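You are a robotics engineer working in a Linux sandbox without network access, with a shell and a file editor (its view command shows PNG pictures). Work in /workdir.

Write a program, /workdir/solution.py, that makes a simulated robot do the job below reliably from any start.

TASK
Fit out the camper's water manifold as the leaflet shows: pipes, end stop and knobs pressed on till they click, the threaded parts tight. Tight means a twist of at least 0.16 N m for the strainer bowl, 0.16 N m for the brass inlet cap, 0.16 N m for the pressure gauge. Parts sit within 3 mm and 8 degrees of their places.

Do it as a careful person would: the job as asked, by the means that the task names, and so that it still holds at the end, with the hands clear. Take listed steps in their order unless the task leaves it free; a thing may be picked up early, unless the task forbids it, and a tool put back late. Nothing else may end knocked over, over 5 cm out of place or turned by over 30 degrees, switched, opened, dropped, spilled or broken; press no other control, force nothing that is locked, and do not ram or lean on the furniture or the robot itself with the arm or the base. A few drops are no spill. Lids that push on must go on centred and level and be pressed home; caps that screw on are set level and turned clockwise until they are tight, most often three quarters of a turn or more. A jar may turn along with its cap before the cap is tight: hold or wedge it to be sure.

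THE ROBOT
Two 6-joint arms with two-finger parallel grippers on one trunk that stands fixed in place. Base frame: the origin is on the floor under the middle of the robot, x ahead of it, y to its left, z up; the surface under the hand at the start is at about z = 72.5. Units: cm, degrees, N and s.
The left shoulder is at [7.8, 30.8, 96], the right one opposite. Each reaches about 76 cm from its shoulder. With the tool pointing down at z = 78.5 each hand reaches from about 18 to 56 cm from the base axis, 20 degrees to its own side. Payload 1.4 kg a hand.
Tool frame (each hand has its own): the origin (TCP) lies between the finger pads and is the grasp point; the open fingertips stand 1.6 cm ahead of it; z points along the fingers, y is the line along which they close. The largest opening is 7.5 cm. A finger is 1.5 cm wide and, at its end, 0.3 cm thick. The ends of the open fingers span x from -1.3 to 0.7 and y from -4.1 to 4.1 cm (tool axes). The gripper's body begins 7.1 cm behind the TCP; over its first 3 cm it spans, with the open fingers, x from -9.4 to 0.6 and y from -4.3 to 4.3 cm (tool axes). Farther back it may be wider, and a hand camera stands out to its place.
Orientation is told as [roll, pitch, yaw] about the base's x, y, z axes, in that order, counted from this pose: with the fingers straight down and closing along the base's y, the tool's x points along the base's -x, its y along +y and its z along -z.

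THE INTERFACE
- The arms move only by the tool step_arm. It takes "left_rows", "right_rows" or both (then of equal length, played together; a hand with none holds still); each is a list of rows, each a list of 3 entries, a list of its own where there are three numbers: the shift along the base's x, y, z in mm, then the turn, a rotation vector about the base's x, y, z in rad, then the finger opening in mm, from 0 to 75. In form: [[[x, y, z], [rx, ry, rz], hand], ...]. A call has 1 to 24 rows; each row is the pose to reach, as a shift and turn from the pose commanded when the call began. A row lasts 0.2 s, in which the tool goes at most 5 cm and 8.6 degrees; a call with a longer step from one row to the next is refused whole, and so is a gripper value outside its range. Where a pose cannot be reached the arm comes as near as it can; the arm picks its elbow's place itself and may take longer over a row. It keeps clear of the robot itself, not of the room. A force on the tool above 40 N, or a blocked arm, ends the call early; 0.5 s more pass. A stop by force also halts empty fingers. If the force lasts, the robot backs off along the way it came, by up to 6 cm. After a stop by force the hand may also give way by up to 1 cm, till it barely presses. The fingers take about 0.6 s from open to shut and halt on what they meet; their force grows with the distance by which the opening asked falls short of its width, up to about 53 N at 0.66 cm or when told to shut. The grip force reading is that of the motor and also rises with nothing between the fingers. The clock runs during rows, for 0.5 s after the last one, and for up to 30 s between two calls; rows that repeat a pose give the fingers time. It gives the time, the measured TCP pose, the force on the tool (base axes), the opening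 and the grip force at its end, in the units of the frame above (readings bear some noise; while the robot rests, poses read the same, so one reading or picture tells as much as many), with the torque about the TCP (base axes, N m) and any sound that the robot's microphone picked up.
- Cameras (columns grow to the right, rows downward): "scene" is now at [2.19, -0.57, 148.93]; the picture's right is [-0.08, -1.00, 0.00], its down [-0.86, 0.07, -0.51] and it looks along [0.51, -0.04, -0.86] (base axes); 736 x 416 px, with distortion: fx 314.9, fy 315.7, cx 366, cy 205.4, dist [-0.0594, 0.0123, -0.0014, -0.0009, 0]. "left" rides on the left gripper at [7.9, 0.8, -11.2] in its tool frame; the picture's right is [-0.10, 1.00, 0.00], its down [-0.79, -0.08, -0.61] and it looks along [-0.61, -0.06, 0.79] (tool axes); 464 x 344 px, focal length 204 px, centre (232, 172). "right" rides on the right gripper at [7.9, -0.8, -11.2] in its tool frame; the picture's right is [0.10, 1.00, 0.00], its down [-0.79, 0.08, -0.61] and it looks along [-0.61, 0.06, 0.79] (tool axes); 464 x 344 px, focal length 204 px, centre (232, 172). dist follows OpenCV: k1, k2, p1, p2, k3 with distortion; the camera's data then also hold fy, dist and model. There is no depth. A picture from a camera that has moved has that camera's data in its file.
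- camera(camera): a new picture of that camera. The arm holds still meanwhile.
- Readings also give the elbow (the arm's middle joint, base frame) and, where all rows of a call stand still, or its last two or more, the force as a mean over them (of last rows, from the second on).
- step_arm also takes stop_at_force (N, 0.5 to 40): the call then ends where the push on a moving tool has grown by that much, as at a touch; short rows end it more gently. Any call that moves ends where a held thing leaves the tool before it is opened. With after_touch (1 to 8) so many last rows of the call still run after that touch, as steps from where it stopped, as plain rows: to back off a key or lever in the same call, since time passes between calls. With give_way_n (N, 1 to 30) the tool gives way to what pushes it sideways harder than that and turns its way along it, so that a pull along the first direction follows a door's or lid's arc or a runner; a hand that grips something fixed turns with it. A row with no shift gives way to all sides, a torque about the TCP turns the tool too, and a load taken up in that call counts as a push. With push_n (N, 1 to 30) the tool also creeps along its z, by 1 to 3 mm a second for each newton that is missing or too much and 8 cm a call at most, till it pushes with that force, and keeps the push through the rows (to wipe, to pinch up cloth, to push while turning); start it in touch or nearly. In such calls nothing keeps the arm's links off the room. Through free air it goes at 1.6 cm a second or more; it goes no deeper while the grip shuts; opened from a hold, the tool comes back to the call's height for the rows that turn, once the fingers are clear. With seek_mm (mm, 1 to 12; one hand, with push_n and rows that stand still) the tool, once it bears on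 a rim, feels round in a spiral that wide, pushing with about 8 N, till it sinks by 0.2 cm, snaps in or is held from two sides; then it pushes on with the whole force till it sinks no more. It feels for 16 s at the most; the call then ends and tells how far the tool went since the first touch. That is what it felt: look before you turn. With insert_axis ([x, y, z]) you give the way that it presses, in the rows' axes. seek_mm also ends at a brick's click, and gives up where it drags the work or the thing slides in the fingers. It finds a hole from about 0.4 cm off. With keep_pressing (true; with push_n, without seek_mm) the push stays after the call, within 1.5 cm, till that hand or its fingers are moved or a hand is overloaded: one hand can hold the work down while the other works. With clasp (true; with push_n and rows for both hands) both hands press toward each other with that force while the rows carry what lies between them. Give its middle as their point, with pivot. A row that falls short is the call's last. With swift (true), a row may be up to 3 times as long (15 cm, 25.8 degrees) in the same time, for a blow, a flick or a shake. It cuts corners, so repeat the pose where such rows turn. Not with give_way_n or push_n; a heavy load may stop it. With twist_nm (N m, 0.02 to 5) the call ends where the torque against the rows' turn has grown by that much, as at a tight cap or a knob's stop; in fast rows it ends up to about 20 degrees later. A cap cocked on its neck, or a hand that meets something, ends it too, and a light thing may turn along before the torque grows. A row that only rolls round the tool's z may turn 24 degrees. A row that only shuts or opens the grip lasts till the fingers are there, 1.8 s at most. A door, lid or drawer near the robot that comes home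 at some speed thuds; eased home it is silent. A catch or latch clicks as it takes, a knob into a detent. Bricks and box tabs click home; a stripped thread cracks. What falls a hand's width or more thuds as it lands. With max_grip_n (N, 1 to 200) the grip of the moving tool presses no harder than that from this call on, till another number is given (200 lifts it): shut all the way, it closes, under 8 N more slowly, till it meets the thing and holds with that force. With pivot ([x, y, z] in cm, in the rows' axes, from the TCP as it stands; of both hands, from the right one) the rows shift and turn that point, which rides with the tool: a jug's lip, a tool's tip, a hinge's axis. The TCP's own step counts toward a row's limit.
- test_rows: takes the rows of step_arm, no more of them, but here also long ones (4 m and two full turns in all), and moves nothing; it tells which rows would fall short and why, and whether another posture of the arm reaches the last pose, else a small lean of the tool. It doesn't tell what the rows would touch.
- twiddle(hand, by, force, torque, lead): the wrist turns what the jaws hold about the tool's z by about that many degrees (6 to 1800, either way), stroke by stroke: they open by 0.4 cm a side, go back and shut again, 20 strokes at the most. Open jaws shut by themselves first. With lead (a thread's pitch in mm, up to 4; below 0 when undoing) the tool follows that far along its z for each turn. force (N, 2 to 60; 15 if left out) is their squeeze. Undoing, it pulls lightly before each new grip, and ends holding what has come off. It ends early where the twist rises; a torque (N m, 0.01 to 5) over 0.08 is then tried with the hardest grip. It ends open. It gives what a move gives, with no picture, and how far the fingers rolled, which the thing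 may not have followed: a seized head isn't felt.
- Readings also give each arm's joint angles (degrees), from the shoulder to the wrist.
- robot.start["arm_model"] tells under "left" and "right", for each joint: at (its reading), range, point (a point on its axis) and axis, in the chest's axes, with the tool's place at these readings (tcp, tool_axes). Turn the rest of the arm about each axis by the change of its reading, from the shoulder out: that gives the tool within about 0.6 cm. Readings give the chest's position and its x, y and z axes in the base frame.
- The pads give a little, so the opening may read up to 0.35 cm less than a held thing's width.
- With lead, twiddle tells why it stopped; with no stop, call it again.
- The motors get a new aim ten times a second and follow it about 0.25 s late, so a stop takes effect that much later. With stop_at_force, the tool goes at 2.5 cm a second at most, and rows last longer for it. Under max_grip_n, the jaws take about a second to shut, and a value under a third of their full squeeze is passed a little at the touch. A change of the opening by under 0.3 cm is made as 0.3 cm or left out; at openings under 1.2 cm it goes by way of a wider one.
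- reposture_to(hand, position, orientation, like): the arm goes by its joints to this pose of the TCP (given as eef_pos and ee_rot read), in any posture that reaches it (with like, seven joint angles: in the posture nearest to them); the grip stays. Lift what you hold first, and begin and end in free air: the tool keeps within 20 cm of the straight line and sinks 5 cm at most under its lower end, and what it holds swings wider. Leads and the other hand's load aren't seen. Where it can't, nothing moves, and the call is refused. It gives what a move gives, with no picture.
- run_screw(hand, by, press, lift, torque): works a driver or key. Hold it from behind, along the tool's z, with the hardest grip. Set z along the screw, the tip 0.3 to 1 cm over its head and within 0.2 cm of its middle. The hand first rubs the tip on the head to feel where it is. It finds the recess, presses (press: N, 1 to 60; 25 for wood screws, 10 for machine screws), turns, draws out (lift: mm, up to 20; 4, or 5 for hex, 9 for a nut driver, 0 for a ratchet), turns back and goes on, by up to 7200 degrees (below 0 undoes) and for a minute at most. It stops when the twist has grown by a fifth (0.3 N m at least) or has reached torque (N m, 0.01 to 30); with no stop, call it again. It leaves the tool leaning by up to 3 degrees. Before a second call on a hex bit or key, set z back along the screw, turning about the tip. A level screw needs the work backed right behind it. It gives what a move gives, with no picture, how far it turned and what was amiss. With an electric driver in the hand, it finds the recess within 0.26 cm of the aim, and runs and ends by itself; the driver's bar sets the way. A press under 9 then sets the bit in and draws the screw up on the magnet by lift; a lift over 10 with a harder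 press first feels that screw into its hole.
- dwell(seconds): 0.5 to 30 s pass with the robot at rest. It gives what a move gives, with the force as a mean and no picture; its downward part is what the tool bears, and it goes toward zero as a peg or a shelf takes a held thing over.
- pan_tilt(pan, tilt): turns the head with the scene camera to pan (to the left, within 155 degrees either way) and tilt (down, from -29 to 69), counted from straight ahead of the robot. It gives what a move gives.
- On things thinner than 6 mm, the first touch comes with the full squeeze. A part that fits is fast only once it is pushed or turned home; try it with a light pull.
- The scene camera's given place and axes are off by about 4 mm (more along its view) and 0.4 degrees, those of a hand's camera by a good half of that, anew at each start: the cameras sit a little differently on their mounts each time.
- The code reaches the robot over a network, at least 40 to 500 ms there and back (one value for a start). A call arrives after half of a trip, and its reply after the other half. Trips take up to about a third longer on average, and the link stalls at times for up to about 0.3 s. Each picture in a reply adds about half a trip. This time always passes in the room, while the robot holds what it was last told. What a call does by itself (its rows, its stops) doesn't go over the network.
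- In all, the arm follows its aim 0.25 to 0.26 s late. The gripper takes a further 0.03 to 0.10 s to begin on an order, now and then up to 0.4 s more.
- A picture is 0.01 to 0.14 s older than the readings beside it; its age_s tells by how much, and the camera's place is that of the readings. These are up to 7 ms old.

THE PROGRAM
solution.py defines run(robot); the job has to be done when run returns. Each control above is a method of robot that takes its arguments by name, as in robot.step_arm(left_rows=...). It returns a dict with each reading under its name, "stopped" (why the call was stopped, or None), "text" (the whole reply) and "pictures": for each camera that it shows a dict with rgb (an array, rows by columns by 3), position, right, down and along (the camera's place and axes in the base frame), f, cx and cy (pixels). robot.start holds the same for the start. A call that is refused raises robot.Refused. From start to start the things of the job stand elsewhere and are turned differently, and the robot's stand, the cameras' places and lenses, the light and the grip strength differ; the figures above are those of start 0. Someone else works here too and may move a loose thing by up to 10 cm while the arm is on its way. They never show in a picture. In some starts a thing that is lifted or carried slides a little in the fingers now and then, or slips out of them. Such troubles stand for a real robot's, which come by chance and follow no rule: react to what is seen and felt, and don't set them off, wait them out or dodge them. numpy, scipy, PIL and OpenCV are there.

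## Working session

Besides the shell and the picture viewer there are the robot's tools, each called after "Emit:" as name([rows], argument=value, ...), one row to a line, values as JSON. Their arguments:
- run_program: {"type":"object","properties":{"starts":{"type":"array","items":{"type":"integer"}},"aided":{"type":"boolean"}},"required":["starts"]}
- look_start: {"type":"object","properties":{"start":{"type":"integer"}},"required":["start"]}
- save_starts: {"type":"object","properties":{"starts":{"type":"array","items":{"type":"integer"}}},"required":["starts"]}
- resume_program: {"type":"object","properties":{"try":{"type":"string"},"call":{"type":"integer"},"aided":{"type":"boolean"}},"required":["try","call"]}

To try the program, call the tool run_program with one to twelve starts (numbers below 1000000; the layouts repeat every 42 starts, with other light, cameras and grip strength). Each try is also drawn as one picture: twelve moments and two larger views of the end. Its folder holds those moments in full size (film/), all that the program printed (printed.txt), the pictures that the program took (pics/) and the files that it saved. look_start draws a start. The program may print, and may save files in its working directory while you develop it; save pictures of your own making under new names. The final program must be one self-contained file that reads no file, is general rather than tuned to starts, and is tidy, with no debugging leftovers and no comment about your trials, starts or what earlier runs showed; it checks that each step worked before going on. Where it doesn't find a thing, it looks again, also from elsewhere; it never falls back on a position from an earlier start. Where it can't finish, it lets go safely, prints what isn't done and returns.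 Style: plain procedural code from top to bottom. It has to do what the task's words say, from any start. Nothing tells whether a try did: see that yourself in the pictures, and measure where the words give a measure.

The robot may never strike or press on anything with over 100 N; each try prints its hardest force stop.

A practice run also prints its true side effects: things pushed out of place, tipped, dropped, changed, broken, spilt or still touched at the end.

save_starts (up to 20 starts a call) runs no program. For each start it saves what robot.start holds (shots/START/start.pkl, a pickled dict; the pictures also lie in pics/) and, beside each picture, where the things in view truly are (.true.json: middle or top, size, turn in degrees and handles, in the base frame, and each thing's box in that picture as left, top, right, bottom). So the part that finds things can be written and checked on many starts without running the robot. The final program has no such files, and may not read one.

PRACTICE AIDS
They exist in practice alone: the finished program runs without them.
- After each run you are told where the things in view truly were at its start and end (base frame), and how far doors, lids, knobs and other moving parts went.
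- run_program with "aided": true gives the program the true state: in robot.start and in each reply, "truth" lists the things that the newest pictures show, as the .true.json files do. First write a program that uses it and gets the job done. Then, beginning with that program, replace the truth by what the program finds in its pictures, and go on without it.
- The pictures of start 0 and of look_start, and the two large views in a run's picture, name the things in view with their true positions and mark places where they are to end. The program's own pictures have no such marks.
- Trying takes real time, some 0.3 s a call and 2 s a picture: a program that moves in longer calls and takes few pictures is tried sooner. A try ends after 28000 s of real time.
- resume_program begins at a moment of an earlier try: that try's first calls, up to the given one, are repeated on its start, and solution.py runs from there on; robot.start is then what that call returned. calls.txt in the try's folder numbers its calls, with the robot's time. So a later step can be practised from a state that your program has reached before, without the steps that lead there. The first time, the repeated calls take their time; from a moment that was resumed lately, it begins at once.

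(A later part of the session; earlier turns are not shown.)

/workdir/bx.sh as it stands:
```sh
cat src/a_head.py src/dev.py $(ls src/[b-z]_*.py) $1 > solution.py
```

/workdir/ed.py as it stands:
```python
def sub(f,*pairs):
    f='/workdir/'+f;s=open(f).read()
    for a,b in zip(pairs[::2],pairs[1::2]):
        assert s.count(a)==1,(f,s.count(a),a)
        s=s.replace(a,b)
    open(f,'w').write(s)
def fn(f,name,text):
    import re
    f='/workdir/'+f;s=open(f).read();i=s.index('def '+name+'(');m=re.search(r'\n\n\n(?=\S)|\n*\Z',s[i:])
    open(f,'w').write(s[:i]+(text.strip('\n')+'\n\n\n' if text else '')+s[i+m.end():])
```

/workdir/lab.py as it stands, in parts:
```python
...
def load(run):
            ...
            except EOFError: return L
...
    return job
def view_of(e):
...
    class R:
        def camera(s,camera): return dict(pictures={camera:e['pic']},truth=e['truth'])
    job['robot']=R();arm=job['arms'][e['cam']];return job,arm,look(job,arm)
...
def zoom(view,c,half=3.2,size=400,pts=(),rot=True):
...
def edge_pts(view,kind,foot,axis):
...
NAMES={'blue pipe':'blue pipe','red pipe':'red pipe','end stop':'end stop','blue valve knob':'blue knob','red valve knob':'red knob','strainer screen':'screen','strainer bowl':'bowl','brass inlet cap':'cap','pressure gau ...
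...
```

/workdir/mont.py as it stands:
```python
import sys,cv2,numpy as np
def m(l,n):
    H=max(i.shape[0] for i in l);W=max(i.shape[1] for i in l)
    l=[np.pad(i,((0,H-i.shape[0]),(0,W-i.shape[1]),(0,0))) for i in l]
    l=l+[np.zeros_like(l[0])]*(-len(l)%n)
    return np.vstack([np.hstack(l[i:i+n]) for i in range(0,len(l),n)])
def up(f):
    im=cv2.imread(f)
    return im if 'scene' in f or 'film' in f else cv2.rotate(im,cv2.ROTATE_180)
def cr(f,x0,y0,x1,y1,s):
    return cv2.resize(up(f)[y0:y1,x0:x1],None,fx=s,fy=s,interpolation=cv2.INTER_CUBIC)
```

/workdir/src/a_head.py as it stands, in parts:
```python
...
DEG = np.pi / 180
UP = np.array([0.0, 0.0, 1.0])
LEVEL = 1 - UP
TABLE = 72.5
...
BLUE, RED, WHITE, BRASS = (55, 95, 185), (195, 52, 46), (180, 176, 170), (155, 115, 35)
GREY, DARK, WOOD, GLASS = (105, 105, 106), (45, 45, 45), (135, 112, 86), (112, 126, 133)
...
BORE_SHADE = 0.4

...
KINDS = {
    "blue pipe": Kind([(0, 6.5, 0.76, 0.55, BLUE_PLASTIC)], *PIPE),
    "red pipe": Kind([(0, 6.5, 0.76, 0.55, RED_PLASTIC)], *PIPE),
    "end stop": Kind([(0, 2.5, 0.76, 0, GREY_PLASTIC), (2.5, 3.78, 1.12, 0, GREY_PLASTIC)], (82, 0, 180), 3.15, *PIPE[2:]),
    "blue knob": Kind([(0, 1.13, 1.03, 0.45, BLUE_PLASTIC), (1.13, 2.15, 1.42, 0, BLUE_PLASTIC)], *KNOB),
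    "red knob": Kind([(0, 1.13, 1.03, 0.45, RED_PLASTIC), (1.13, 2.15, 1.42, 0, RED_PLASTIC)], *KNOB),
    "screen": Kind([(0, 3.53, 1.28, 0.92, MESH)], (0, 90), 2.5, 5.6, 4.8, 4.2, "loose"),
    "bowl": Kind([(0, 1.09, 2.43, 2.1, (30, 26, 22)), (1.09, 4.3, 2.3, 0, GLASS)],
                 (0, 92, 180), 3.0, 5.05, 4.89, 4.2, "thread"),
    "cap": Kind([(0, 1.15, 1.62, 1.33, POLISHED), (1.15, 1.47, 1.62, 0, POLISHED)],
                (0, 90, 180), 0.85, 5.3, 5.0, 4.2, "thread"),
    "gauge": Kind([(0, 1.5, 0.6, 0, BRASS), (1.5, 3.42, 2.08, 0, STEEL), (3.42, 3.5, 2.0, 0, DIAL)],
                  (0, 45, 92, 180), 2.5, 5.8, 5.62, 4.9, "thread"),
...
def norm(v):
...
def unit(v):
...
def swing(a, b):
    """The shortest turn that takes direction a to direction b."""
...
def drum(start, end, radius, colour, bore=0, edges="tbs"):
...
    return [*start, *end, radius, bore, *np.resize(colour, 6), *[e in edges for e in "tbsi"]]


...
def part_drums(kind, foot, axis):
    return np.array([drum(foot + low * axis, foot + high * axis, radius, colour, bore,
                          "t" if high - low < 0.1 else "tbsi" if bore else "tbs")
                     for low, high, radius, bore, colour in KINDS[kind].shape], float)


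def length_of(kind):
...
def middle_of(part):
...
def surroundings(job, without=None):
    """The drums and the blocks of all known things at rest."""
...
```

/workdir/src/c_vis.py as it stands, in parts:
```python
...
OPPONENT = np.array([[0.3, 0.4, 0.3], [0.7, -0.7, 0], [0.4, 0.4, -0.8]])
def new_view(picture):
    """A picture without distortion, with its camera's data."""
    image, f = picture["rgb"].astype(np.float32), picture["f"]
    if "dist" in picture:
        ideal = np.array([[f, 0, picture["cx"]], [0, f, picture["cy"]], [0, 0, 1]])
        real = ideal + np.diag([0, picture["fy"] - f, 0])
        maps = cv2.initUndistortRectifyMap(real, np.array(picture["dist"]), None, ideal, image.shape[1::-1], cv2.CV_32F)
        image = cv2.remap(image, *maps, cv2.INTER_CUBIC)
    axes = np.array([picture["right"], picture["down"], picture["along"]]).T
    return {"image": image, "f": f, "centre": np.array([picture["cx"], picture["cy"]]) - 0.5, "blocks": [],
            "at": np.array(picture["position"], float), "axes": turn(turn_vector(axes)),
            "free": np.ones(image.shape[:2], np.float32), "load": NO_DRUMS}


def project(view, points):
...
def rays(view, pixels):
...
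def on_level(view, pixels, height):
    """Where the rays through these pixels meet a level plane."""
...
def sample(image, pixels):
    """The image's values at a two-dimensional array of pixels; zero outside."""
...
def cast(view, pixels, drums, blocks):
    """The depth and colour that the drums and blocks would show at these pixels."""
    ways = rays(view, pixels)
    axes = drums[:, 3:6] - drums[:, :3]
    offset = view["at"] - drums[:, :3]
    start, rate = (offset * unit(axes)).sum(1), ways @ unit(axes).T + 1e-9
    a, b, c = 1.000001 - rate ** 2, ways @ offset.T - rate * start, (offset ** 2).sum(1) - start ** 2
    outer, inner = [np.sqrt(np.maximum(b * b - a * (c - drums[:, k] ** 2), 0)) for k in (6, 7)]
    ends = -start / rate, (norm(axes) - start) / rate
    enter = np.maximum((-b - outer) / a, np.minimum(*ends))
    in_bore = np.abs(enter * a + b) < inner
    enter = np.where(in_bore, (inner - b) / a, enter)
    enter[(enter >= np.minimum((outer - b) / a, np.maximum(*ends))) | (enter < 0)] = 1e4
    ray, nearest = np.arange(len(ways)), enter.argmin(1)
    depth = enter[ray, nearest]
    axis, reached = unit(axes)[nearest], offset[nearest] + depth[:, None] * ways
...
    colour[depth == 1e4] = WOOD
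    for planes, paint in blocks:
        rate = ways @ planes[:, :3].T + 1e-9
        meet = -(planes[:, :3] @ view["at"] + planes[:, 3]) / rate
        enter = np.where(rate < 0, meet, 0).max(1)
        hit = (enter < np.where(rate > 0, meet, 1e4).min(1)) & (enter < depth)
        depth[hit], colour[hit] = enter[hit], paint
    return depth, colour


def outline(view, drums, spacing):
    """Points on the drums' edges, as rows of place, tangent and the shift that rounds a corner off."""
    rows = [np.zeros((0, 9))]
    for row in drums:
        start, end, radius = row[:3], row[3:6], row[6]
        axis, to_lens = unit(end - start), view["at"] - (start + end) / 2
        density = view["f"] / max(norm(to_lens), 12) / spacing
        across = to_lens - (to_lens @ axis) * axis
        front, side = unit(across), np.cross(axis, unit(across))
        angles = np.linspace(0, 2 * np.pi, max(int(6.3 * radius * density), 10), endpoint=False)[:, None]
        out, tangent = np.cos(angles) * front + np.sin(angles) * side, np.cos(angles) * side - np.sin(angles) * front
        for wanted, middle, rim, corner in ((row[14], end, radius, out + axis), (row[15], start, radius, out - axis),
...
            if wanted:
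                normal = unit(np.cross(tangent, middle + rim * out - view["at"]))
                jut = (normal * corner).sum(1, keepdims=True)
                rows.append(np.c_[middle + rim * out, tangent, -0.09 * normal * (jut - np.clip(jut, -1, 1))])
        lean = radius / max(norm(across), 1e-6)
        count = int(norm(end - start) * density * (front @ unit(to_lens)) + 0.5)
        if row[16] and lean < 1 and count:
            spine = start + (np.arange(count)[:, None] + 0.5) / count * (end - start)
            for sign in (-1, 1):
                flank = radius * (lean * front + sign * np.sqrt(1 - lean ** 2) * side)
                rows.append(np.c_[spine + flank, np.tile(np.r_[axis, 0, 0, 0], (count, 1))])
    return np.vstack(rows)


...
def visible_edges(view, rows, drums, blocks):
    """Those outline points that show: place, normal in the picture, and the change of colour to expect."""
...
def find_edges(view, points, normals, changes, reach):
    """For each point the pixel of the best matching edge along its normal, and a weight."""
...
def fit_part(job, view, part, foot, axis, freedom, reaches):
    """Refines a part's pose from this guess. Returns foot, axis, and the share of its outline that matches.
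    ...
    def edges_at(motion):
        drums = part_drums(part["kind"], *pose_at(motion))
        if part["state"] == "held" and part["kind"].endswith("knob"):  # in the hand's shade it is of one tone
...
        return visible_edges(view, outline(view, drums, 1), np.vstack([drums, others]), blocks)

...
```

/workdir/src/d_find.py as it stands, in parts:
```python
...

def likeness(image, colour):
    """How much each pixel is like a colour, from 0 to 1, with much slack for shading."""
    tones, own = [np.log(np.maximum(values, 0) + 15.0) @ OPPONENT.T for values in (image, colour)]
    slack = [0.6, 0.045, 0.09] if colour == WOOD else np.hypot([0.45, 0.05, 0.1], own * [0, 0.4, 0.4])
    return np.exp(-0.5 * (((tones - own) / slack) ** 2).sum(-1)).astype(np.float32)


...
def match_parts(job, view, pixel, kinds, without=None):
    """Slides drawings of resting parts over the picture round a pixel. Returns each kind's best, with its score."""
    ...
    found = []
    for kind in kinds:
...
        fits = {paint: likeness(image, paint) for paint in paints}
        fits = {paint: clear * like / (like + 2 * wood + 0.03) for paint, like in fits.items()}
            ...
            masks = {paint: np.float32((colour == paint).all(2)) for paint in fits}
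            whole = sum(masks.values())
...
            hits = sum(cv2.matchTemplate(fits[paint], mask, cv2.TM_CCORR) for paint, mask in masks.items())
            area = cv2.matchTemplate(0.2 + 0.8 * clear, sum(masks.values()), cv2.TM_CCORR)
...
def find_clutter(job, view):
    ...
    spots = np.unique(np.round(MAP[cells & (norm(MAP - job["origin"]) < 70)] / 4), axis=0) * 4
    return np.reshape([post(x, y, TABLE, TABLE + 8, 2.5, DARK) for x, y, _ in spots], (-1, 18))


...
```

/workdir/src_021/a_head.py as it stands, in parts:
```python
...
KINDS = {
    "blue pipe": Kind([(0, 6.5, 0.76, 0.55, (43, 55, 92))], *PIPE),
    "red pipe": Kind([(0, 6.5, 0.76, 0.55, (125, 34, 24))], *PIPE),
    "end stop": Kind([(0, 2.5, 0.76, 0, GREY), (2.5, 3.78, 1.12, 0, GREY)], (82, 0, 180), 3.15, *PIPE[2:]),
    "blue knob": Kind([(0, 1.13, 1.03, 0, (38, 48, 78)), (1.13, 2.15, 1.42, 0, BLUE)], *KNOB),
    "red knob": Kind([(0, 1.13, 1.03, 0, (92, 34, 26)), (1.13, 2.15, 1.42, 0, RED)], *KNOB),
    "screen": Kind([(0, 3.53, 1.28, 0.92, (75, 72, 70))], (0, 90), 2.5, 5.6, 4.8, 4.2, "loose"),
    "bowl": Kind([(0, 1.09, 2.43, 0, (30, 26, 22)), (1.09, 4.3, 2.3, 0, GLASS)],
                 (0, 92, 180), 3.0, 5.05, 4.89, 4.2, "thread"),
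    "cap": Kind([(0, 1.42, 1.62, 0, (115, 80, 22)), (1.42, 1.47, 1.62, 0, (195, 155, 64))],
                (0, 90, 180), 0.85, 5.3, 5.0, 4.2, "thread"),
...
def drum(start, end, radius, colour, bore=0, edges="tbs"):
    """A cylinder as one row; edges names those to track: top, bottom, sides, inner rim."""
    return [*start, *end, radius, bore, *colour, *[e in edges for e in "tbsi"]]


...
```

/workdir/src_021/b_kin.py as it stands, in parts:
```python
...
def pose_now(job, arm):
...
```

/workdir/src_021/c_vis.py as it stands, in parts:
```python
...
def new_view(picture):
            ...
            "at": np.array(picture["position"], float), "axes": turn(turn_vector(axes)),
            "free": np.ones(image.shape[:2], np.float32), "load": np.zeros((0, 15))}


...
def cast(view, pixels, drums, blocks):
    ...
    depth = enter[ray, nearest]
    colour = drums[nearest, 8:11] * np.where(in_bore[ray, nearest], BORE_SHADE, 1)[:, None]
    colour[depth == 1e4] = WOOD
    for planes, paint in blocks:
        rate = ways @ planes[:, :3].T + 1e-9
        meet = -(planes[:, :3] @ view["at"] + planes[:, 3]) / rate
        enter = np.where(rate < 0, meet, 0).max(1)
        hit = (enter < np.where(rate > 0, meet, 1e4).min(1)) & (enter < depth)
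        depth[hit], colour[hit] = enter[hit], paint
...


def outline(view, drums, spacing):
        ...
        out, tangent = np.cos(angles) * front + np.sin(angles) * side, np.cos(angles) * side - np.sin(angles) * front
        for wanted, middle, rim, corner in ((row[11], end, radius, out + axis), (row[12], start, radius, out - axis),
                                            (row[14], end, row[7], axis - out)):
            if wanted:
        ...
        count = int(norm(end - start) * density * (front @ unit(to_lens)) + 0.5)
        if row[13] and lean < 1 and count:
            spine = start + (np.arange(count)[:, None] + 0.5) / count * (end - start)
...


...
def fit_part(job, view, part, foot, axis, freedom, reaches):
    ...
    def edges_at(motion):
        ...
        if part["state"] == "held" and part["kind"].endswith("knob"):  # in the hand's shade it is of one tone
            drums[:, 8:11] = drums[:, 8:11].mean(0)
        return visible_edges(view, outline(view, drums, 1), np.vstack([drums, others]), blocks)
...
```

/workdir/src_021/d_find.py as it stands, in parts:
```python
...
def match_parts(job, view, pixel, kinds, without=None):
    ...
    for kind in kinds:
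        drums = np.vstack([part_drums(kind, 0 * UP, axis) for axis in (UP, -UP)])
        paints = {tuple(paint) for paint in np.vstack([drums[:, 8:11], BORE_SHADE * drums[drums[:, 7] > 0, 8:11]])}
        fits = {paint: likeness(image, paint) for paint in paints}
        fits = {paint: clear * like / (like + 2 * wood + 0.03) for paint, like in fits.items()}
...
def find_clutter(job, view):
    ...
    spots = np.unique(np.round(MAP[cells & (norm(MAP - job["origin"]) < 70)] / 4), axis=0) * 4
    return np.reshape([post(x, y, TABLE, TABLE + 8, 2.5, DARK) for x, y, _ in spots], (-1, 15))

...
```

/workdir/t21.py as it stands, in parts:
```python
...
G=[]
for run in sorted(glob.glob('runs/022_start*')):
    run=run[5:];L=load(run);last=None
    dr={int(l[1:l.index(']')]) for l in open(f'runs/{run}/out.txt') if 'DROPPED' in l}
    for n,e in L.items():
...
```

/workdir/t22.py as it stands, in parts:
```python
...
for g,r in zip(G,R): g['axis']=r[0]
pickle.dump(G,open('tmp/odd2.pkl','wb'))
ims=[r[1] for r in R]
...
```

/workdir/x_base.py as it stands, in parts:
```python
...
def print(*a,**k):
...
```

View /workdir/tmp/a.png

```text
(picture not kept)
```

```bash
cd /workdir && export OMP_NUM_THREADS=1; grep -n "8:11\|row\[1[1-4]\]\|15)" src/*.py | cut -c1-140; python - <<'E'
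from ed import *
sub('src/c_vis.py','''    colour = drums[nearest, 8:11] * np.where(in_bore[ray, nearest], BORE_SHADE, 1)[:, None]
    axis, reached = unit(axes)[nearest], offset[nearest] + depth[:, None] * ways
    normal = unit(reached - axis * (reached * axis).sum(1, keepdims=True))
    normal = np.where((depth == np.minimum(*ends)[ray, nearest])[:, None], axis, normal)
    mirrors_table = ways[:, 2] < 2 * (ways * normal).sum(1) * normal[:, 2] - 0.15
    colour[(depth == 1e4) | (mirrors_table & (colour == STEEL).all(1))] = WOOD
''','''    axis, reached = unit(axes)[nearest], offset[nearest] + depth[:, None] * ways
    upward = np.where(depth == np.minimum(*ends)[ray, nearest], -np.sign(rate[ray, nearest]) * axis[:, 2],
                      unit(reached - axis * (reached * axis).sum(1, keepdims=True))[:, 2])
    colour = np.where(upward[:, None] > 0.2, drums[nearest, 8:11], drums[nearest, 11:14])
    colour = np.where(in_bore[ray, nearest, None], BORE_SHADE * drums[nearest, 11:14], colour)
    colour[depth == 1e4] = WOOD
''','''((row[11], end, radius, out + axis), (row[12], start, radius, out - axis),
                                            (row[14], end, row[7], axis - out)):''','''((row[14], end, radius, out + axis), (row[15], start, radius, out - axis),
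                                            (row[17], end, row[7], axis - out), (row[17], start, row[7], -axis - out)):''',
'if row[13] and','if row[16] and','np.zeros((0, 15))}','NO_DRUMS}','''            drums[:, 8:11] = drums[:, 8:11].mean(0)''','''            drums[:, 8:14] = np.tile(drums[:, 8:11] + drums[:, 11:14], 2) / 2''')
sub('src/a_head.py','''    """A cylinder as one row; edges names those to track: top, bottom, sides, inner rim."""
    return [*start, *end, radius, bore, *colour,''','''    """A cylinder as one row; edges names those to track: top, bottom, sides, inner rims."""
    return [*start, *end, radius, bore, *np.resize(colour, 6),''',
'''PAPER, STEEL, DIAL = (200, 193, 185), (150, 148, 146), (190, 186, 182)
''','''PAPER, DIAL = (200, 193, 185), (215, 213, 210, 130, 125, 120)
# Two colours in one: of the faces that look up, and of the others.
BLUE_PLASTIC, RED_PLASTIC, GREY_PLASTIC = (*BLUE, 43, 55, 92), (*RED, 125, 34, 24), (*GREY, 75, 70, 66)
STEEL, MESH, POLISHED = (150, 148, 146, 90, 80, 68), (135, 135, 137, 75, 72, 70), (185, 142, 55, 115, 80, 22)
NO_DRUMS = np.zeros((0, 18))
''','0.55, (43, 55, 92))','0.55, BLUE_PLASTIC)','0.55, (125, 34, 24))','0.55, RED_PLASTIC)',
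'(0, 2.5, 0.76, 0, GREY), (2.5, 3.78, 1.12, 0, GREY)','(0, 2.5, 0.76, 0, GREY_PLASTIC), (2.5, 3.78, 1.12, 0, GREY_PLASTIC)',
'1.03, 0, (38, 48, 78)), (1.13, 2.15, 1.42, 0, BLUE)','1.03, 0.45, BLUE_PLASTIC), (1.13, 2.15, 1.42, 0, BLUE_PLASTIC)',
'1.03, 0, (92, 34, 26)), (1.13, 2.15, 1.42, 0, RED)','1.03, 0.45, RED_PLASTIC), (1.13, 2.15, 1.42, 0, RED_PLASTIC)',
'0.92, (75, 72, 70))','0.92, MESH)','(0, 1.09, 2.43, 0, (30, 26, 22))','(0, 1.09, 2.43, 2.1, (30, 26, 22))',
'[(0, 1.42, 1.62, 0, (115, 80, 22)), (1.42, 1.47, 1.62, 0, (195, 155, 64))]','[(0, 1.15, 1.62, 1.33, POLISHED), (1.15, 1.47, 1.62, 0, POLISHED)]')
sub('src/d_find.py','(-1, 15))','(-1, 18))','''        drums = np.vstack([part_drums(kind, 0 * UP, axis) for axis in (UP, -UP)])
        paints = {tuple(paint) for paint in np.vstack([drums[:, 8:11], BORE_SHADE * drums[drums[:, 7] > 0, 8:11]])}
''','''        drums = part_drums(kind, 0 * UP, UP)
        paints = {tuple(paint) for paint in (*drums[:, 8:14].reshape(-1, 3), *BORE_SHADE * drums[drums[:, 7] > 0, 11:14])}
''','''            whole = sum(masks.values())
''','''            whole = sum(masks.values())
            masks.pop(STEEL[3:], None)  # steel that doesn't look up mirrors the table
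''')
sub('src/h_run.py','np.zeros((0, 15))','NO_DRUMS')
sub('lab.py',"job=copy.deepcopy(e['job'])\n","job=copy.deepcopy(e['job']);fix(job)\n","def view_of","def fix(job):\n    c=job['clutter']\n    if c.shape[1]==15: job['clutter']=np.c_[c[:,:11],c[:,8:]]\n    return job\ndef view_of")
E
cat > t19.py <<'E'
from lab import *
# collect all part sightings
D=[]
for run in sorted(glob.glob('runs/02[01]_start*')):
    run=run[5:];L=load(run);cnt={}
    for l in open(f'runs/{run}/out.txt'):
        if '] sight ' in l:
            n=int(l[1:l.index(']')]);k=l.split('sight ')[1].split(' ax')[0];cnt[k]=cnt.get(k,0)+1
            if cnt[k]>(8 if k=='cap' else 3) or (run<'021' and k[-4:] in('pipe','knob')): continue
            if k=='gauge' and ' tilt 0 ' not in l: continue
            e=L[n];e['run']=run;e['kind']=k;D.append(e)
for run in sorted(glob.glob('runs/022_start*')):
    run=run[5:];L=load(run)
    for l in open(f'runs/{run}/out.txt'):
        if '] sight cap' in l or '] sight gauge' in l:
            e=L[int(l[1:l.index(']')])];e['run']=run;e['kind']=l.split('sight ')[1].split(' ax')[0];D.append(e)
pickle.dump(D,open('tmp/sights.pkl','wb'));print(len(D))
E
python t19.py; time python t22.py
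```

```text
src/b_kin.py:60:            "doubt": np.diag(spread ** 2), "play": np.zeros(15)}
src/c_vis.py:17:            "free": np.ones(image.shape[:2], np.float32), "load": np.zeros((0, 15))}
src/c_vis.py:56:    colour = drums[nearest, 8:11] * np.where(in_bore[ray, nearest], BORE_SHADE, 1)[:, None]
src/c_vis.py:82:        for wanted, middle, rim, corner in ((row[11], end, radius, out + axis), (row[12], start, radius, out - axis),
src/c_vis.py:83:                                            (row[14], end, row[7], axis - out)):
src/c_vis.py:90:        if row[13] and lean < 1 and count:
src/c_vis.py:118:    before, after = [cast(view, pixels + s * normals, drums, blocks + view["blocks"]) for s in (-0.15, 0.15)]
src/c_vis.py:166:    matched = np.sum((strength > 0.15) & (np.abs(misses) < 0.9))
src/c_vis.py:196:            drums[:, 8:11] = drums[:, 8:11].mean(0)
src/c_vis.py:229:    for change in 1e-4 * np.eye(15):
src/c_vis.py:241:             drums[(drums[:, 8:11] == colour).all(1), 3:6])
src/c_vis.py:242:            for colour, mask in ((BLUE, blue - red > 0.15), (RED, red - 1.6 * green > 0.12))]
src/c_vis.py:258:    arm["play"] = np.zeros(15)
src/c_vis.py:287:            line = (np.linspace(start, end, 15) + [0, width / 2, 0]) * [1, sign, 1]
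src/d_find.py:114:        paints = {tuple(paint) for paint in np.vstack([drums[:, 8:11], BORE_SHADE * drums[drums[:, 7] > 0, 8:11]])}
src/d_find.py:173:    tones = np.log((np.maximum(view["image"], 0) + 15) / np.add(WOOD, 15)) @ OPPONENT.T
src/d_find.py:191:    return np.reshape([post(x, y, TABLE, TABLE + 8, 2.5, DARK) for x, y, _ in spots], (-1, 15))
src/e_move.py:104:    hand, arm["play"] = arm["hand"], np.zeros(15)
src/g_skill.py:38:                                            (0, 36, 22, 10, 15), (8, 48, 17, 25, -15)):
src/g_skill.py:280:        aim = LEVEL * (wanted + correction) + UP * (min(foot[2], rim[2]) - 0.15)
src/h_run.py:55:           "origin": TABLE * UP, "axes": np.eye(3), "drift": 0, "parts": [], "clutter": np.zeros((0, 15)), "clicks": 0,
179
real	0m13.113s
user	0m22.293s
sys	0m0.578s
```

View /workdir/tmp/a.png

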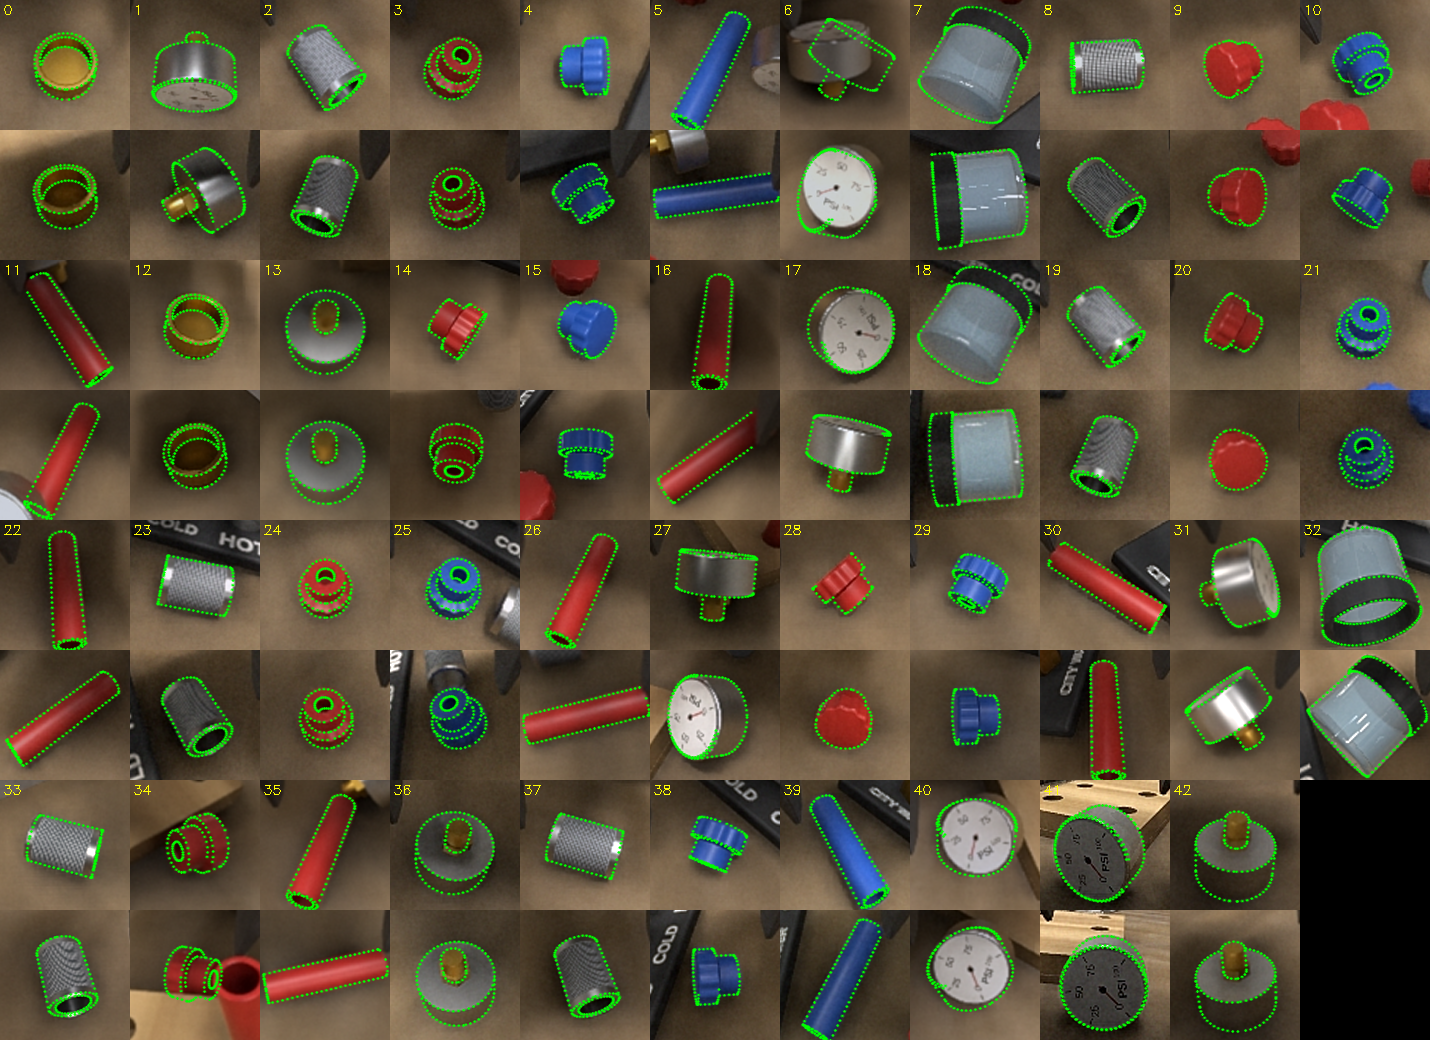

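```bash
cd /workdir && export OMP_NUM_THREADS=1; cat > t23.py <<'E'
from lab import *
G=pickle.load(open('tmp/odd2.pkl','rb'));cols=[]
E_=[(e,G[i]['t']['centre']) for i in (6,40,41) for e in G[i]['views'][1:]]+[(G[42]['views'][1],G[42]['t']['centre']),(G[13]['views'][2],G[13]['t']['centre'])]
S=pickle.load(open('tmp/sights.pkl','rb'))
E_+=[(e,[t for t in e['truth'] if 'gauge' in t['name']][0]['centre']) for e in S if e['kind']=='gauge'][:3]
for e,c in E_:
    job,arm,view=view_of(e);pixel=project(view,np.array(c))
    distance = norm(on_level(view, pixel, TABLE + 1.5) - view["at"])
    close = dict(view, axes=swing(view["axes"][:, 2], rays(view, pixel)) @ view["axes"], f=5 * distance, centre=0)
    grid = np.moveaxis(np.mgrid[-25.0:26, -25:26][::-1], 0, -1)
    pixels = project(view, view["at"] + 30 * rays(close, grid))
    image = cv2.GaussianBlur(sample(view["image"], pixels), None, 0.6)
    wood=likeness(image,WOOD);g=lambda a:np.repeat(255*np.clip(a,0,1)[...,None],3,2)
    ft=lambda p:likeness(image,p)/(likeness(image,p)+2*wood+.03)
    t=np.log(np.maximum(image,0)+3)@OPPONENT.T;w=np.log(np.add(WOOD,3))@OPPONENT.T
    neutral=1-t[...,1:]@w[1:]/(w[1:]@w[1:])
    cols.append(cv2.resize(np.vstack([a[::-1,::-1] for a in (image[...,::-1],g(wood),g(ft(STEEL[:3])),g(ft(DIAL[:3])),g(neutral))]).clip(0,255).astype(np.uint8),None,fx=2,fy=2))
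cv2.imwrite('tmp/a.png',np.hstack(cols))
E
python t23.py
```

```text
(no output)
```

View /workdir/tmp/a.png

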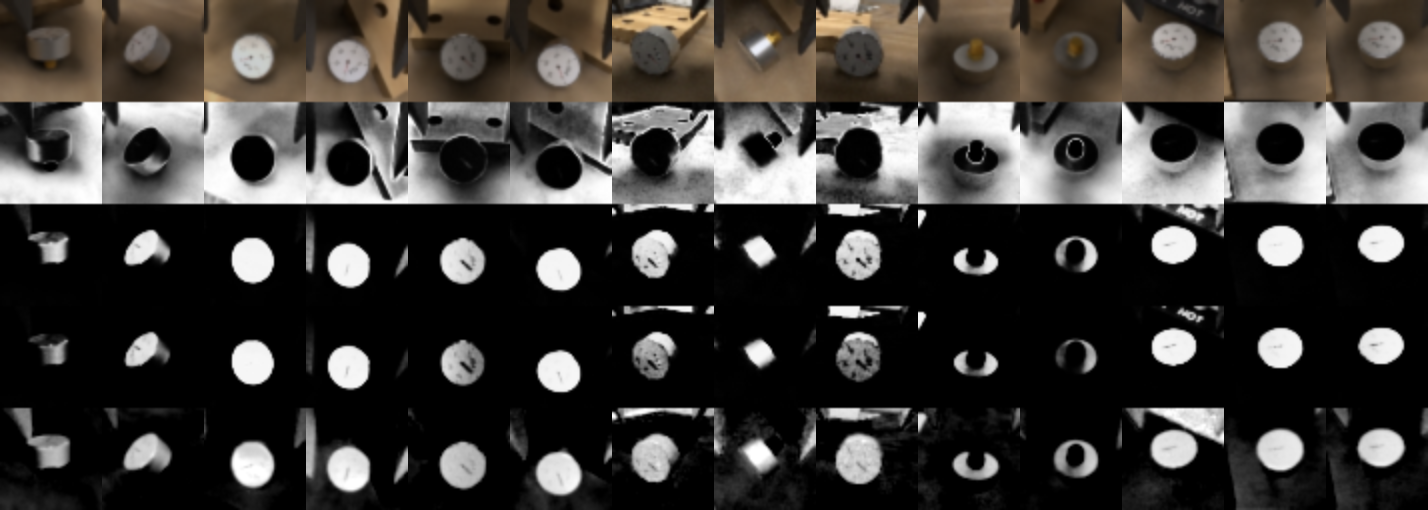

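```bash
cd /workdir && export OMP_NUM_THREADS=1; python - <<'E'
from ed import *
sub('src/c_vis.py','upward[:, None] > 0.2','upward[:, None] > 0.45')
sub('src/d_find.py','def likeness(image, colour):','def likeness(image, colour, shading=0.45):','np.hypot([0.45, 0.05, 0.1]','np.hypot([shading, 0.05, 0.1]',
'{paint: likeness(image, paint) for paint in paints}','{paint: likeness(image, paint, 1.0 if without else 0.45) for paint in paints - {STEEL[3:]}}',
'''            masks.pop(STEEL[3:], None)  # steel that doesn't look up mirrors the table
''','')
E
python t22.py; cat > t24.py <<'E'
from lab import *
from multiprocessing import Pool
G=pickle.load(open('tmp/odd2.pkl','rb'));S=pickle.load(open('tmp/sights.pkl','rb'))
C=[(i,g['kind'],e,g['t'],g['axis']) for i,g in enumerate(G) for e in g['views'][1:]]
for e in S:
    job=e['job'];arm=job['arms'][e['cam']];tcp=pose_now(job,arm)[0]
    t=min([t for t in e['truth'] if NAMES.get(t['name'])==e['kind']],key=lambda t:norm((tcp-t['centre'])*LEVEL))
    if t['tilt']==0: C.append(((e['run'],e['n']),e['kind'],e,t,UP))
def one(j):
    i,k,e,t,axis=C[j];c=np.array(t['centre'])
    job,arm,v=view_of(e);p=min([p for p in job['parts'] if p['kind']==k],key=lambda p:norm(middle_of(p)-c))
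    b=match_parts(job,v,project(v,c),[k],p)[0];b=match_parts(job,v,project(v,middle_of(b)),[k],p)[0];R=[]
    for s,f,a in b['all']:
        s+=.07*(a[2]<.99);sh=n=0;a2=a
        if s>b['score']-.25 and (len(KINDS[k].shape)>1 or s>b['score']-.05):
            line=unit(f-v['at']);depth=np.r_[line/max(-line[2],.3)*.2,0,0,0]
            f2,a2,sh=fit_part(job,v,p,f,a,np.c_[np.diag([.2,.2,.05,.02,.02,.2]),depth],(6,5,3,2));n=len(edge_pts(v,k,f2,a2))*1.5*norm(f2-v['at'])/v['f']
        R.append([s,sh,n,*a,*a2])
    return i,k,axis,np.array(R)
with Pool(2) as P: pickle.dump(P.map(one,range(len(C))),open('tmp/o24.pkl','wb'))
E
cat > t25.py <<'E'
from lab import *
O=pickle.load(open('tmp/o24.pkl','rb'))
def wrong(k,axis,A):
    c=A@axis
    if len(KINDS[k].shape)==1: c=np.abs(c)
    return c<np.cos(32*DEG)
for name,F in dict(col=lambda R:R[:,0],sh=lambda R:R[:,1],both=lambda R:R[:,0]+.5*R[:,1],b3=lambda R:R[:,0]+.3*R[:,1],net=lambda R:R[:,0]+.02*(R[:,1]-.4)*R[:,2]-(R[:,2]==0)*.05).items():
    B=[];M={}
    for i,k,axis,R in O:
        s=F(R);w=wrong(k,axis,R[:,6:9]);m=s[~w].max()-s[w].max() if (~w).any() else -1
        M.setdefault((k.split()[-1],axis[2]>.99),[]).append(m)
        if m<0: B.append((i if isinstance(i,int) else i[1],k.split()[-1],round(np.arccos(axis[2])/DEG),round(np.arccos(R[s.argmax(),5])/DEG),round(float(m),2)))
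    print(name,len(B),' '.join(f"{k[0]}{'U' if k[1] else ''}:{np.sum(np.array(v)<0)}/{len(v)},{min(v):.2f}" for k,v in sorted(M.items())))
    if name in sys.argv: print(B)
E
time python t24.py; python t25.py net
```

```text
col 63 bowl:0/9,0.03 bowlU:0/15,0.12 cap:5/6,-0.07 capU:10/21,-0.04 gauge:5/30,-0.06 gaugeU:0/14,0.03 knob:21/42,-0.11 knobU:19/36,-0.06 pipe:0/24,0.23 pipeU:0/37,0.06 screen:3/18,-0.05 screenU:0/19,0.05
sh 15 bowl:0/9,0.23 bowlU:0/15,0.43 cap:5/6,-0.10 capU:0/21,0.02 gauge:3/30,-0.08 gaugeU:6/14,-0.26 knob:1/42,-0.02 knobU:0/36,0.18 pipe:0/24,0.56 pipeU:0/37,0.61 screen:0/18,0.08 screenU:0/19,0.43
both 10 bowl:0/9,0.25 bowlU:0/15,0.39 cap:5/6,-0.05 capU:0/21,0.01 gauge:2/30,-0.05 gaugeU:2/14,-0.09 knob:1/42,-0.05 knobU:0/36,0.04 pipe:0/24,0.51 pipeU:0/37,0.40 screen:0/18,0.02 screenU:0/19,0.27
b3 18 bowl:0/9,0.17 bowlU:0/15,0.29 cap:5/6,-0.03 capU:0/21,0.01 gauge:2/30,-0.05 gaugeU:1/14,-0.04 knob:7/42,-0.06 knobU:1/36,-0.00 pipe:0/24,0.40 pipeU:0/37,0.27 screen:2/18,-0.01 screenU:0/19,0.18
net 7 bowl:0/9,0.31 bowlU:0/15,0.46 cap:0/6,0.03 capU:2/21,-0.01 gauge:2/30,-0.09 gaugeU:2/14,-0.09 knob:1/42,-0.00 knobU:0/36,0.02 pipe:0/24,0.36 pipeU:0/37,0.24 screen:0/18,0.02 screenU:0/19,0.27
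[(15, 'knob', 68, 0, -0.0), (40, 'gauge', 45, 0, -0.04), (40, 'gauge', 45, 0, -0.09), (531, 'gauge', 0, 45, -0.09), (678, 'cap', 0, 180, -0.0), (702, 'cap', 0, 180, -0.01), (57, 'gauge', 0, 45, -0.03)]
real	1m42.263s
user	3m7.851s
sys	0m8.994s
```

```bash
cd /workdir && export OMP_NUM_THREADS=1; cat >> lab.py <<'E'

def marked(job,v,p,f,a,half=3.2,size=230):
    others,blocks=surroundings(job,p);d=part_drums(p['kind'],f,a)
    P,N,C=visible_edges(v,outline(v,d,1),np.vstack([d,others]),blocks);T,S=find_edges(v,P,N,C,2)
    ok=(S>.15)&(np.abs(((T-project(v,P))*N).sum(1))<.9)
    return zoom(v,f+a*length_of(p['kind'])/2,half,size,[P[ok],P[~ok]])
E
cat > t26.py <<'E'
from lab import *
G=pickle.load(open('tmp/odd2.pkl','rb'));S=pickle.load(open('tmp/sights.pkl','rb'))
C=[(G[i]['kind'],G[i]['views'][j],G[i]['t'],G[i]['axis']) for i,j in ((40,1),(0,1),(12,2))]
for e in S:
    if (e['kind'],e['n']) in (('gauge',531),('gauge',57),('cap',702)): C.append((e['kind'],e,[t for t in e['truth'] if NAMES.get(t['name'])==e['kind']][0],UP))
cols=[]
for k,e,t,axis in C:
    c=np.array(t['centre']);job,arm,v=view_of(e);p=min([p for p in job['parts'] if p['kind']==k],key=lambda p:norm(middle_of(p)-c))
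    b=match_parts(job,v,project(v,c),[k],p)[0];R=[]
    for s,f,a in b['all']:
        line=unit(f-v['at']);depth=np.r_[line/max(-line[2],.3)*.2,0,0,0]
        f2,a2,sh=fit_part(job,v,p,f,a,np.c_[np.diag([.2,.2,.05,.02,.02,.2]),depth],(6,5,3,2));R.append((s+.07*(a[2]<.99)+sh/2,sh,f2,a2))
    ims=[]
    for ok in (1,0):
        r=max([r for r in R if (r[3]@axis>.85)==ok],key=lambda r:r[0]);ims.append(marked(job,v,p,*r[2:]));cv2.putText(ims[-1],f'{r[0]:.2f} {r[1]:.2f}',(3,14),0,.45,(0,255,255))
    cols.append(np.vstack(ims))
cv2.imwrite('tmp/a.png',np.hstack(cols))
E
python t26.py
```

```text
(no output)
```

View /workdir/tmp/a.png

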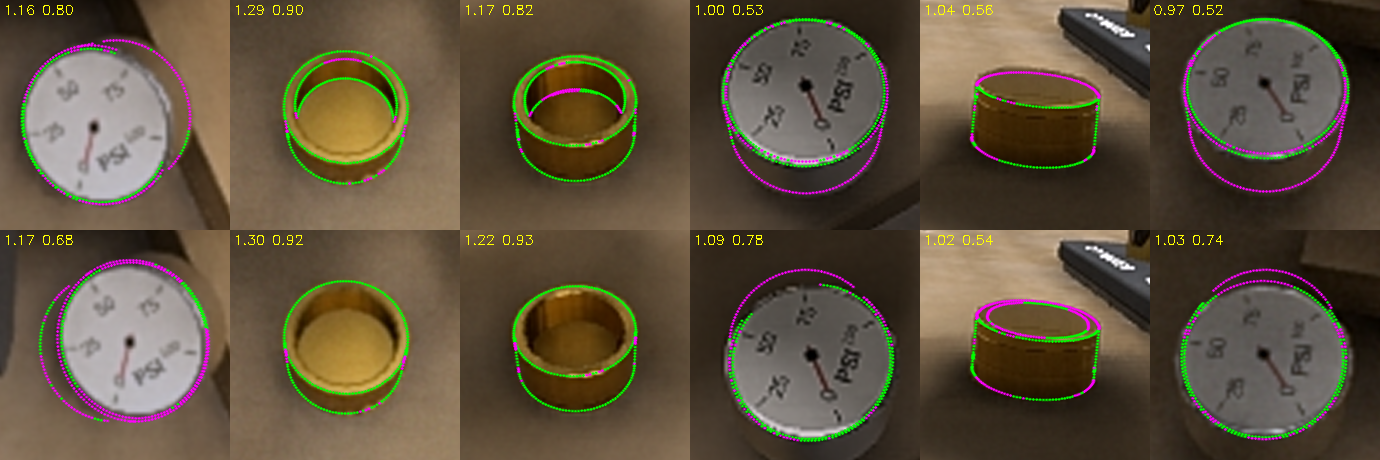

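```bash
cd /workdir && export OMP_NUM_THREADS=1; python - <<'E'
from ed import *
sub('src/a_head.py','(1.5, 3.42, 2.08, 0, STEEL), (3.42, 3.5, 2.0, 0, DIAL)','(1.5, 3.48, 2.06, 0, STEEL), (3.48, 3.49, 2.06, 0, DIAL)','"t" if high - low < 0.1','"" if high - low < 0.1')
E
python t22.py; python t24.py; cat > t25.py <<'E'
from lab import *
import itertools
O=pickle.load(open('tmp/o24.pkl','rb'))
def wrong(k,axis,A):
    c=A@axis
    if len(KINDS[k].shape)==1: c=np.abs(c)
    return c<np.cos(35*DEG)
for a,b,c in ((.5,0,.4),(0,.02,.4),(0,.02,.5),(0,.03,.5),(0,.03,.6),(.2,.02,.5),(0,.05,.5)):
    F=lambda R:R[:,0]+a*R[:,1]+b*(R[:,1]-c)*np.where(R[:,2]==0,12,R[:,2])
    B=[];M={};V={}
    for i,k,axis,R in O:
        s=F(R);w=wrong(k,axis,R[:,3:6]);m=s[~w].max()-s[w].max()
        M.setdefault((k.split()[-1],axis[2]>.99),[]).append(m)
        if isinstance(i,int) and 'pipe' not in k: V.setdefault(i,[]).append((s,w))
    P=sorted((round(float((x[0]+y[0])[~x[1]].max()-(x[0]+y[0])[x[1]].max()),2),i) for i,v in V.items() for x,y in itertools.combinations(v,2))
    print(a,b,c,' '.join(f"{k[0]}{'U' if k[1] else ''}:{np.sum(np.array(v)<0)},{min(v):.2f},{np.median(v):.2f}" for k,v in sorted(M.items()) if k[0] not in('bowl','pipe')),P[:5])
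E
python t25.py
```

```text
0.5 0 0.4 cap:5,-0.05,-0.02 capU:0,0.01,0.14 gauge:2,-0.10,0.18 gaugeU:3,-0.08,0.06 knob:1,-0.05,0.10 knobU:0,0.04,0.19 screen:0,0.02,0.25 screenU:0,0.27,0.50 [(-0.21, 40), (-0.08, 12), (-0.06, 12), (-0.04, 0), (-0.04, 12)]
0 0.02 0.4 cap:0,0.03,0.06 capU:2,-0.01,0.09 gauge:2,-0.08,0.18 gaugeU:1,-0.05,0.07 knob:1,-0.00,0.11 knobU:0,0.02,0.13 screen:0,0.02,0.24 screenU:0,0.27,0.41 [(-0.17, 40), (0.07, 12), (0.08, 21), (0.1, 12), (0.12, 0)]
0 0.02 0.5 cap:0,0.01,0.04 capU:0,0.00,0.11 gauge:2,-0.09,0.18 gaugeU:2,-0.06,0.07 knob:2,-0.01,0.10 knobU:0,0.01,0.13 screen:0,0.02,0.25 screenU:0,0.26,0.38 [(-0.18, 40), (0.03, 12), (0.03, 21), (0.06, 12), (0.08, 12)]
0 0.03 0.5 cap:0,0.01,0.06 capU:0,0.00,0.16 gauge:2,-0.11,0.22 gaugeU:4,-0.10,0.07 knob:0,0.01,0.14 knobU:0,0.05,0.19 screen:0,0.04,0.32 screenU:0,0.37,0.52 [(-0.21, 40), (0.05, 12), (0.09, 12), (0.11, 34), (0.12, 12)]
0 0.03 0.6 cap:1,-0.02,0.03 capU:0,0.03,0.18 gauge:2,-0.11,0.21 gaugeU:4,-0.11,0.07 knob:2,-0.02,0.12 knobU:0,0.03,0.18 screen:0,0.05,0.32 screenU:0,0.36,0.47 [(-0.22, 40), (-0.01, 12), (0.04, 12), (0.04, 34), (0.06, 12)]
0.2 0.02 0.5 cap:1,-0.01,0.03 capU:0,0.01,0.16 gauge:2,-0.11,0.21 gaugeU:4,-0.10,0.07 knob:0,0.01,0.13 knobU:0,0.05,0.20 screen:0,0.04,0.31 screenU:0,0.35,0.54 [(-0.21, 40), (-0.0, 12), (0.04, 12), (0.05, 12), (0.07, 0)]
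0 0.05 0.5 cap:0,0.01,0.10 capU:0,0.01,0.27 gauge:2,-0.14,0.25 gaugeU:5,-0.19,0.07 knob:0,0.02,0.23 knobU:0,0.11,0.33 screen:0,0.09,0.46 screenU:0,0.59,0.81 [(-0.26, 40), (0.07, 12), (0.13, 28), (0.15, 12), (0.16, 34)]
```

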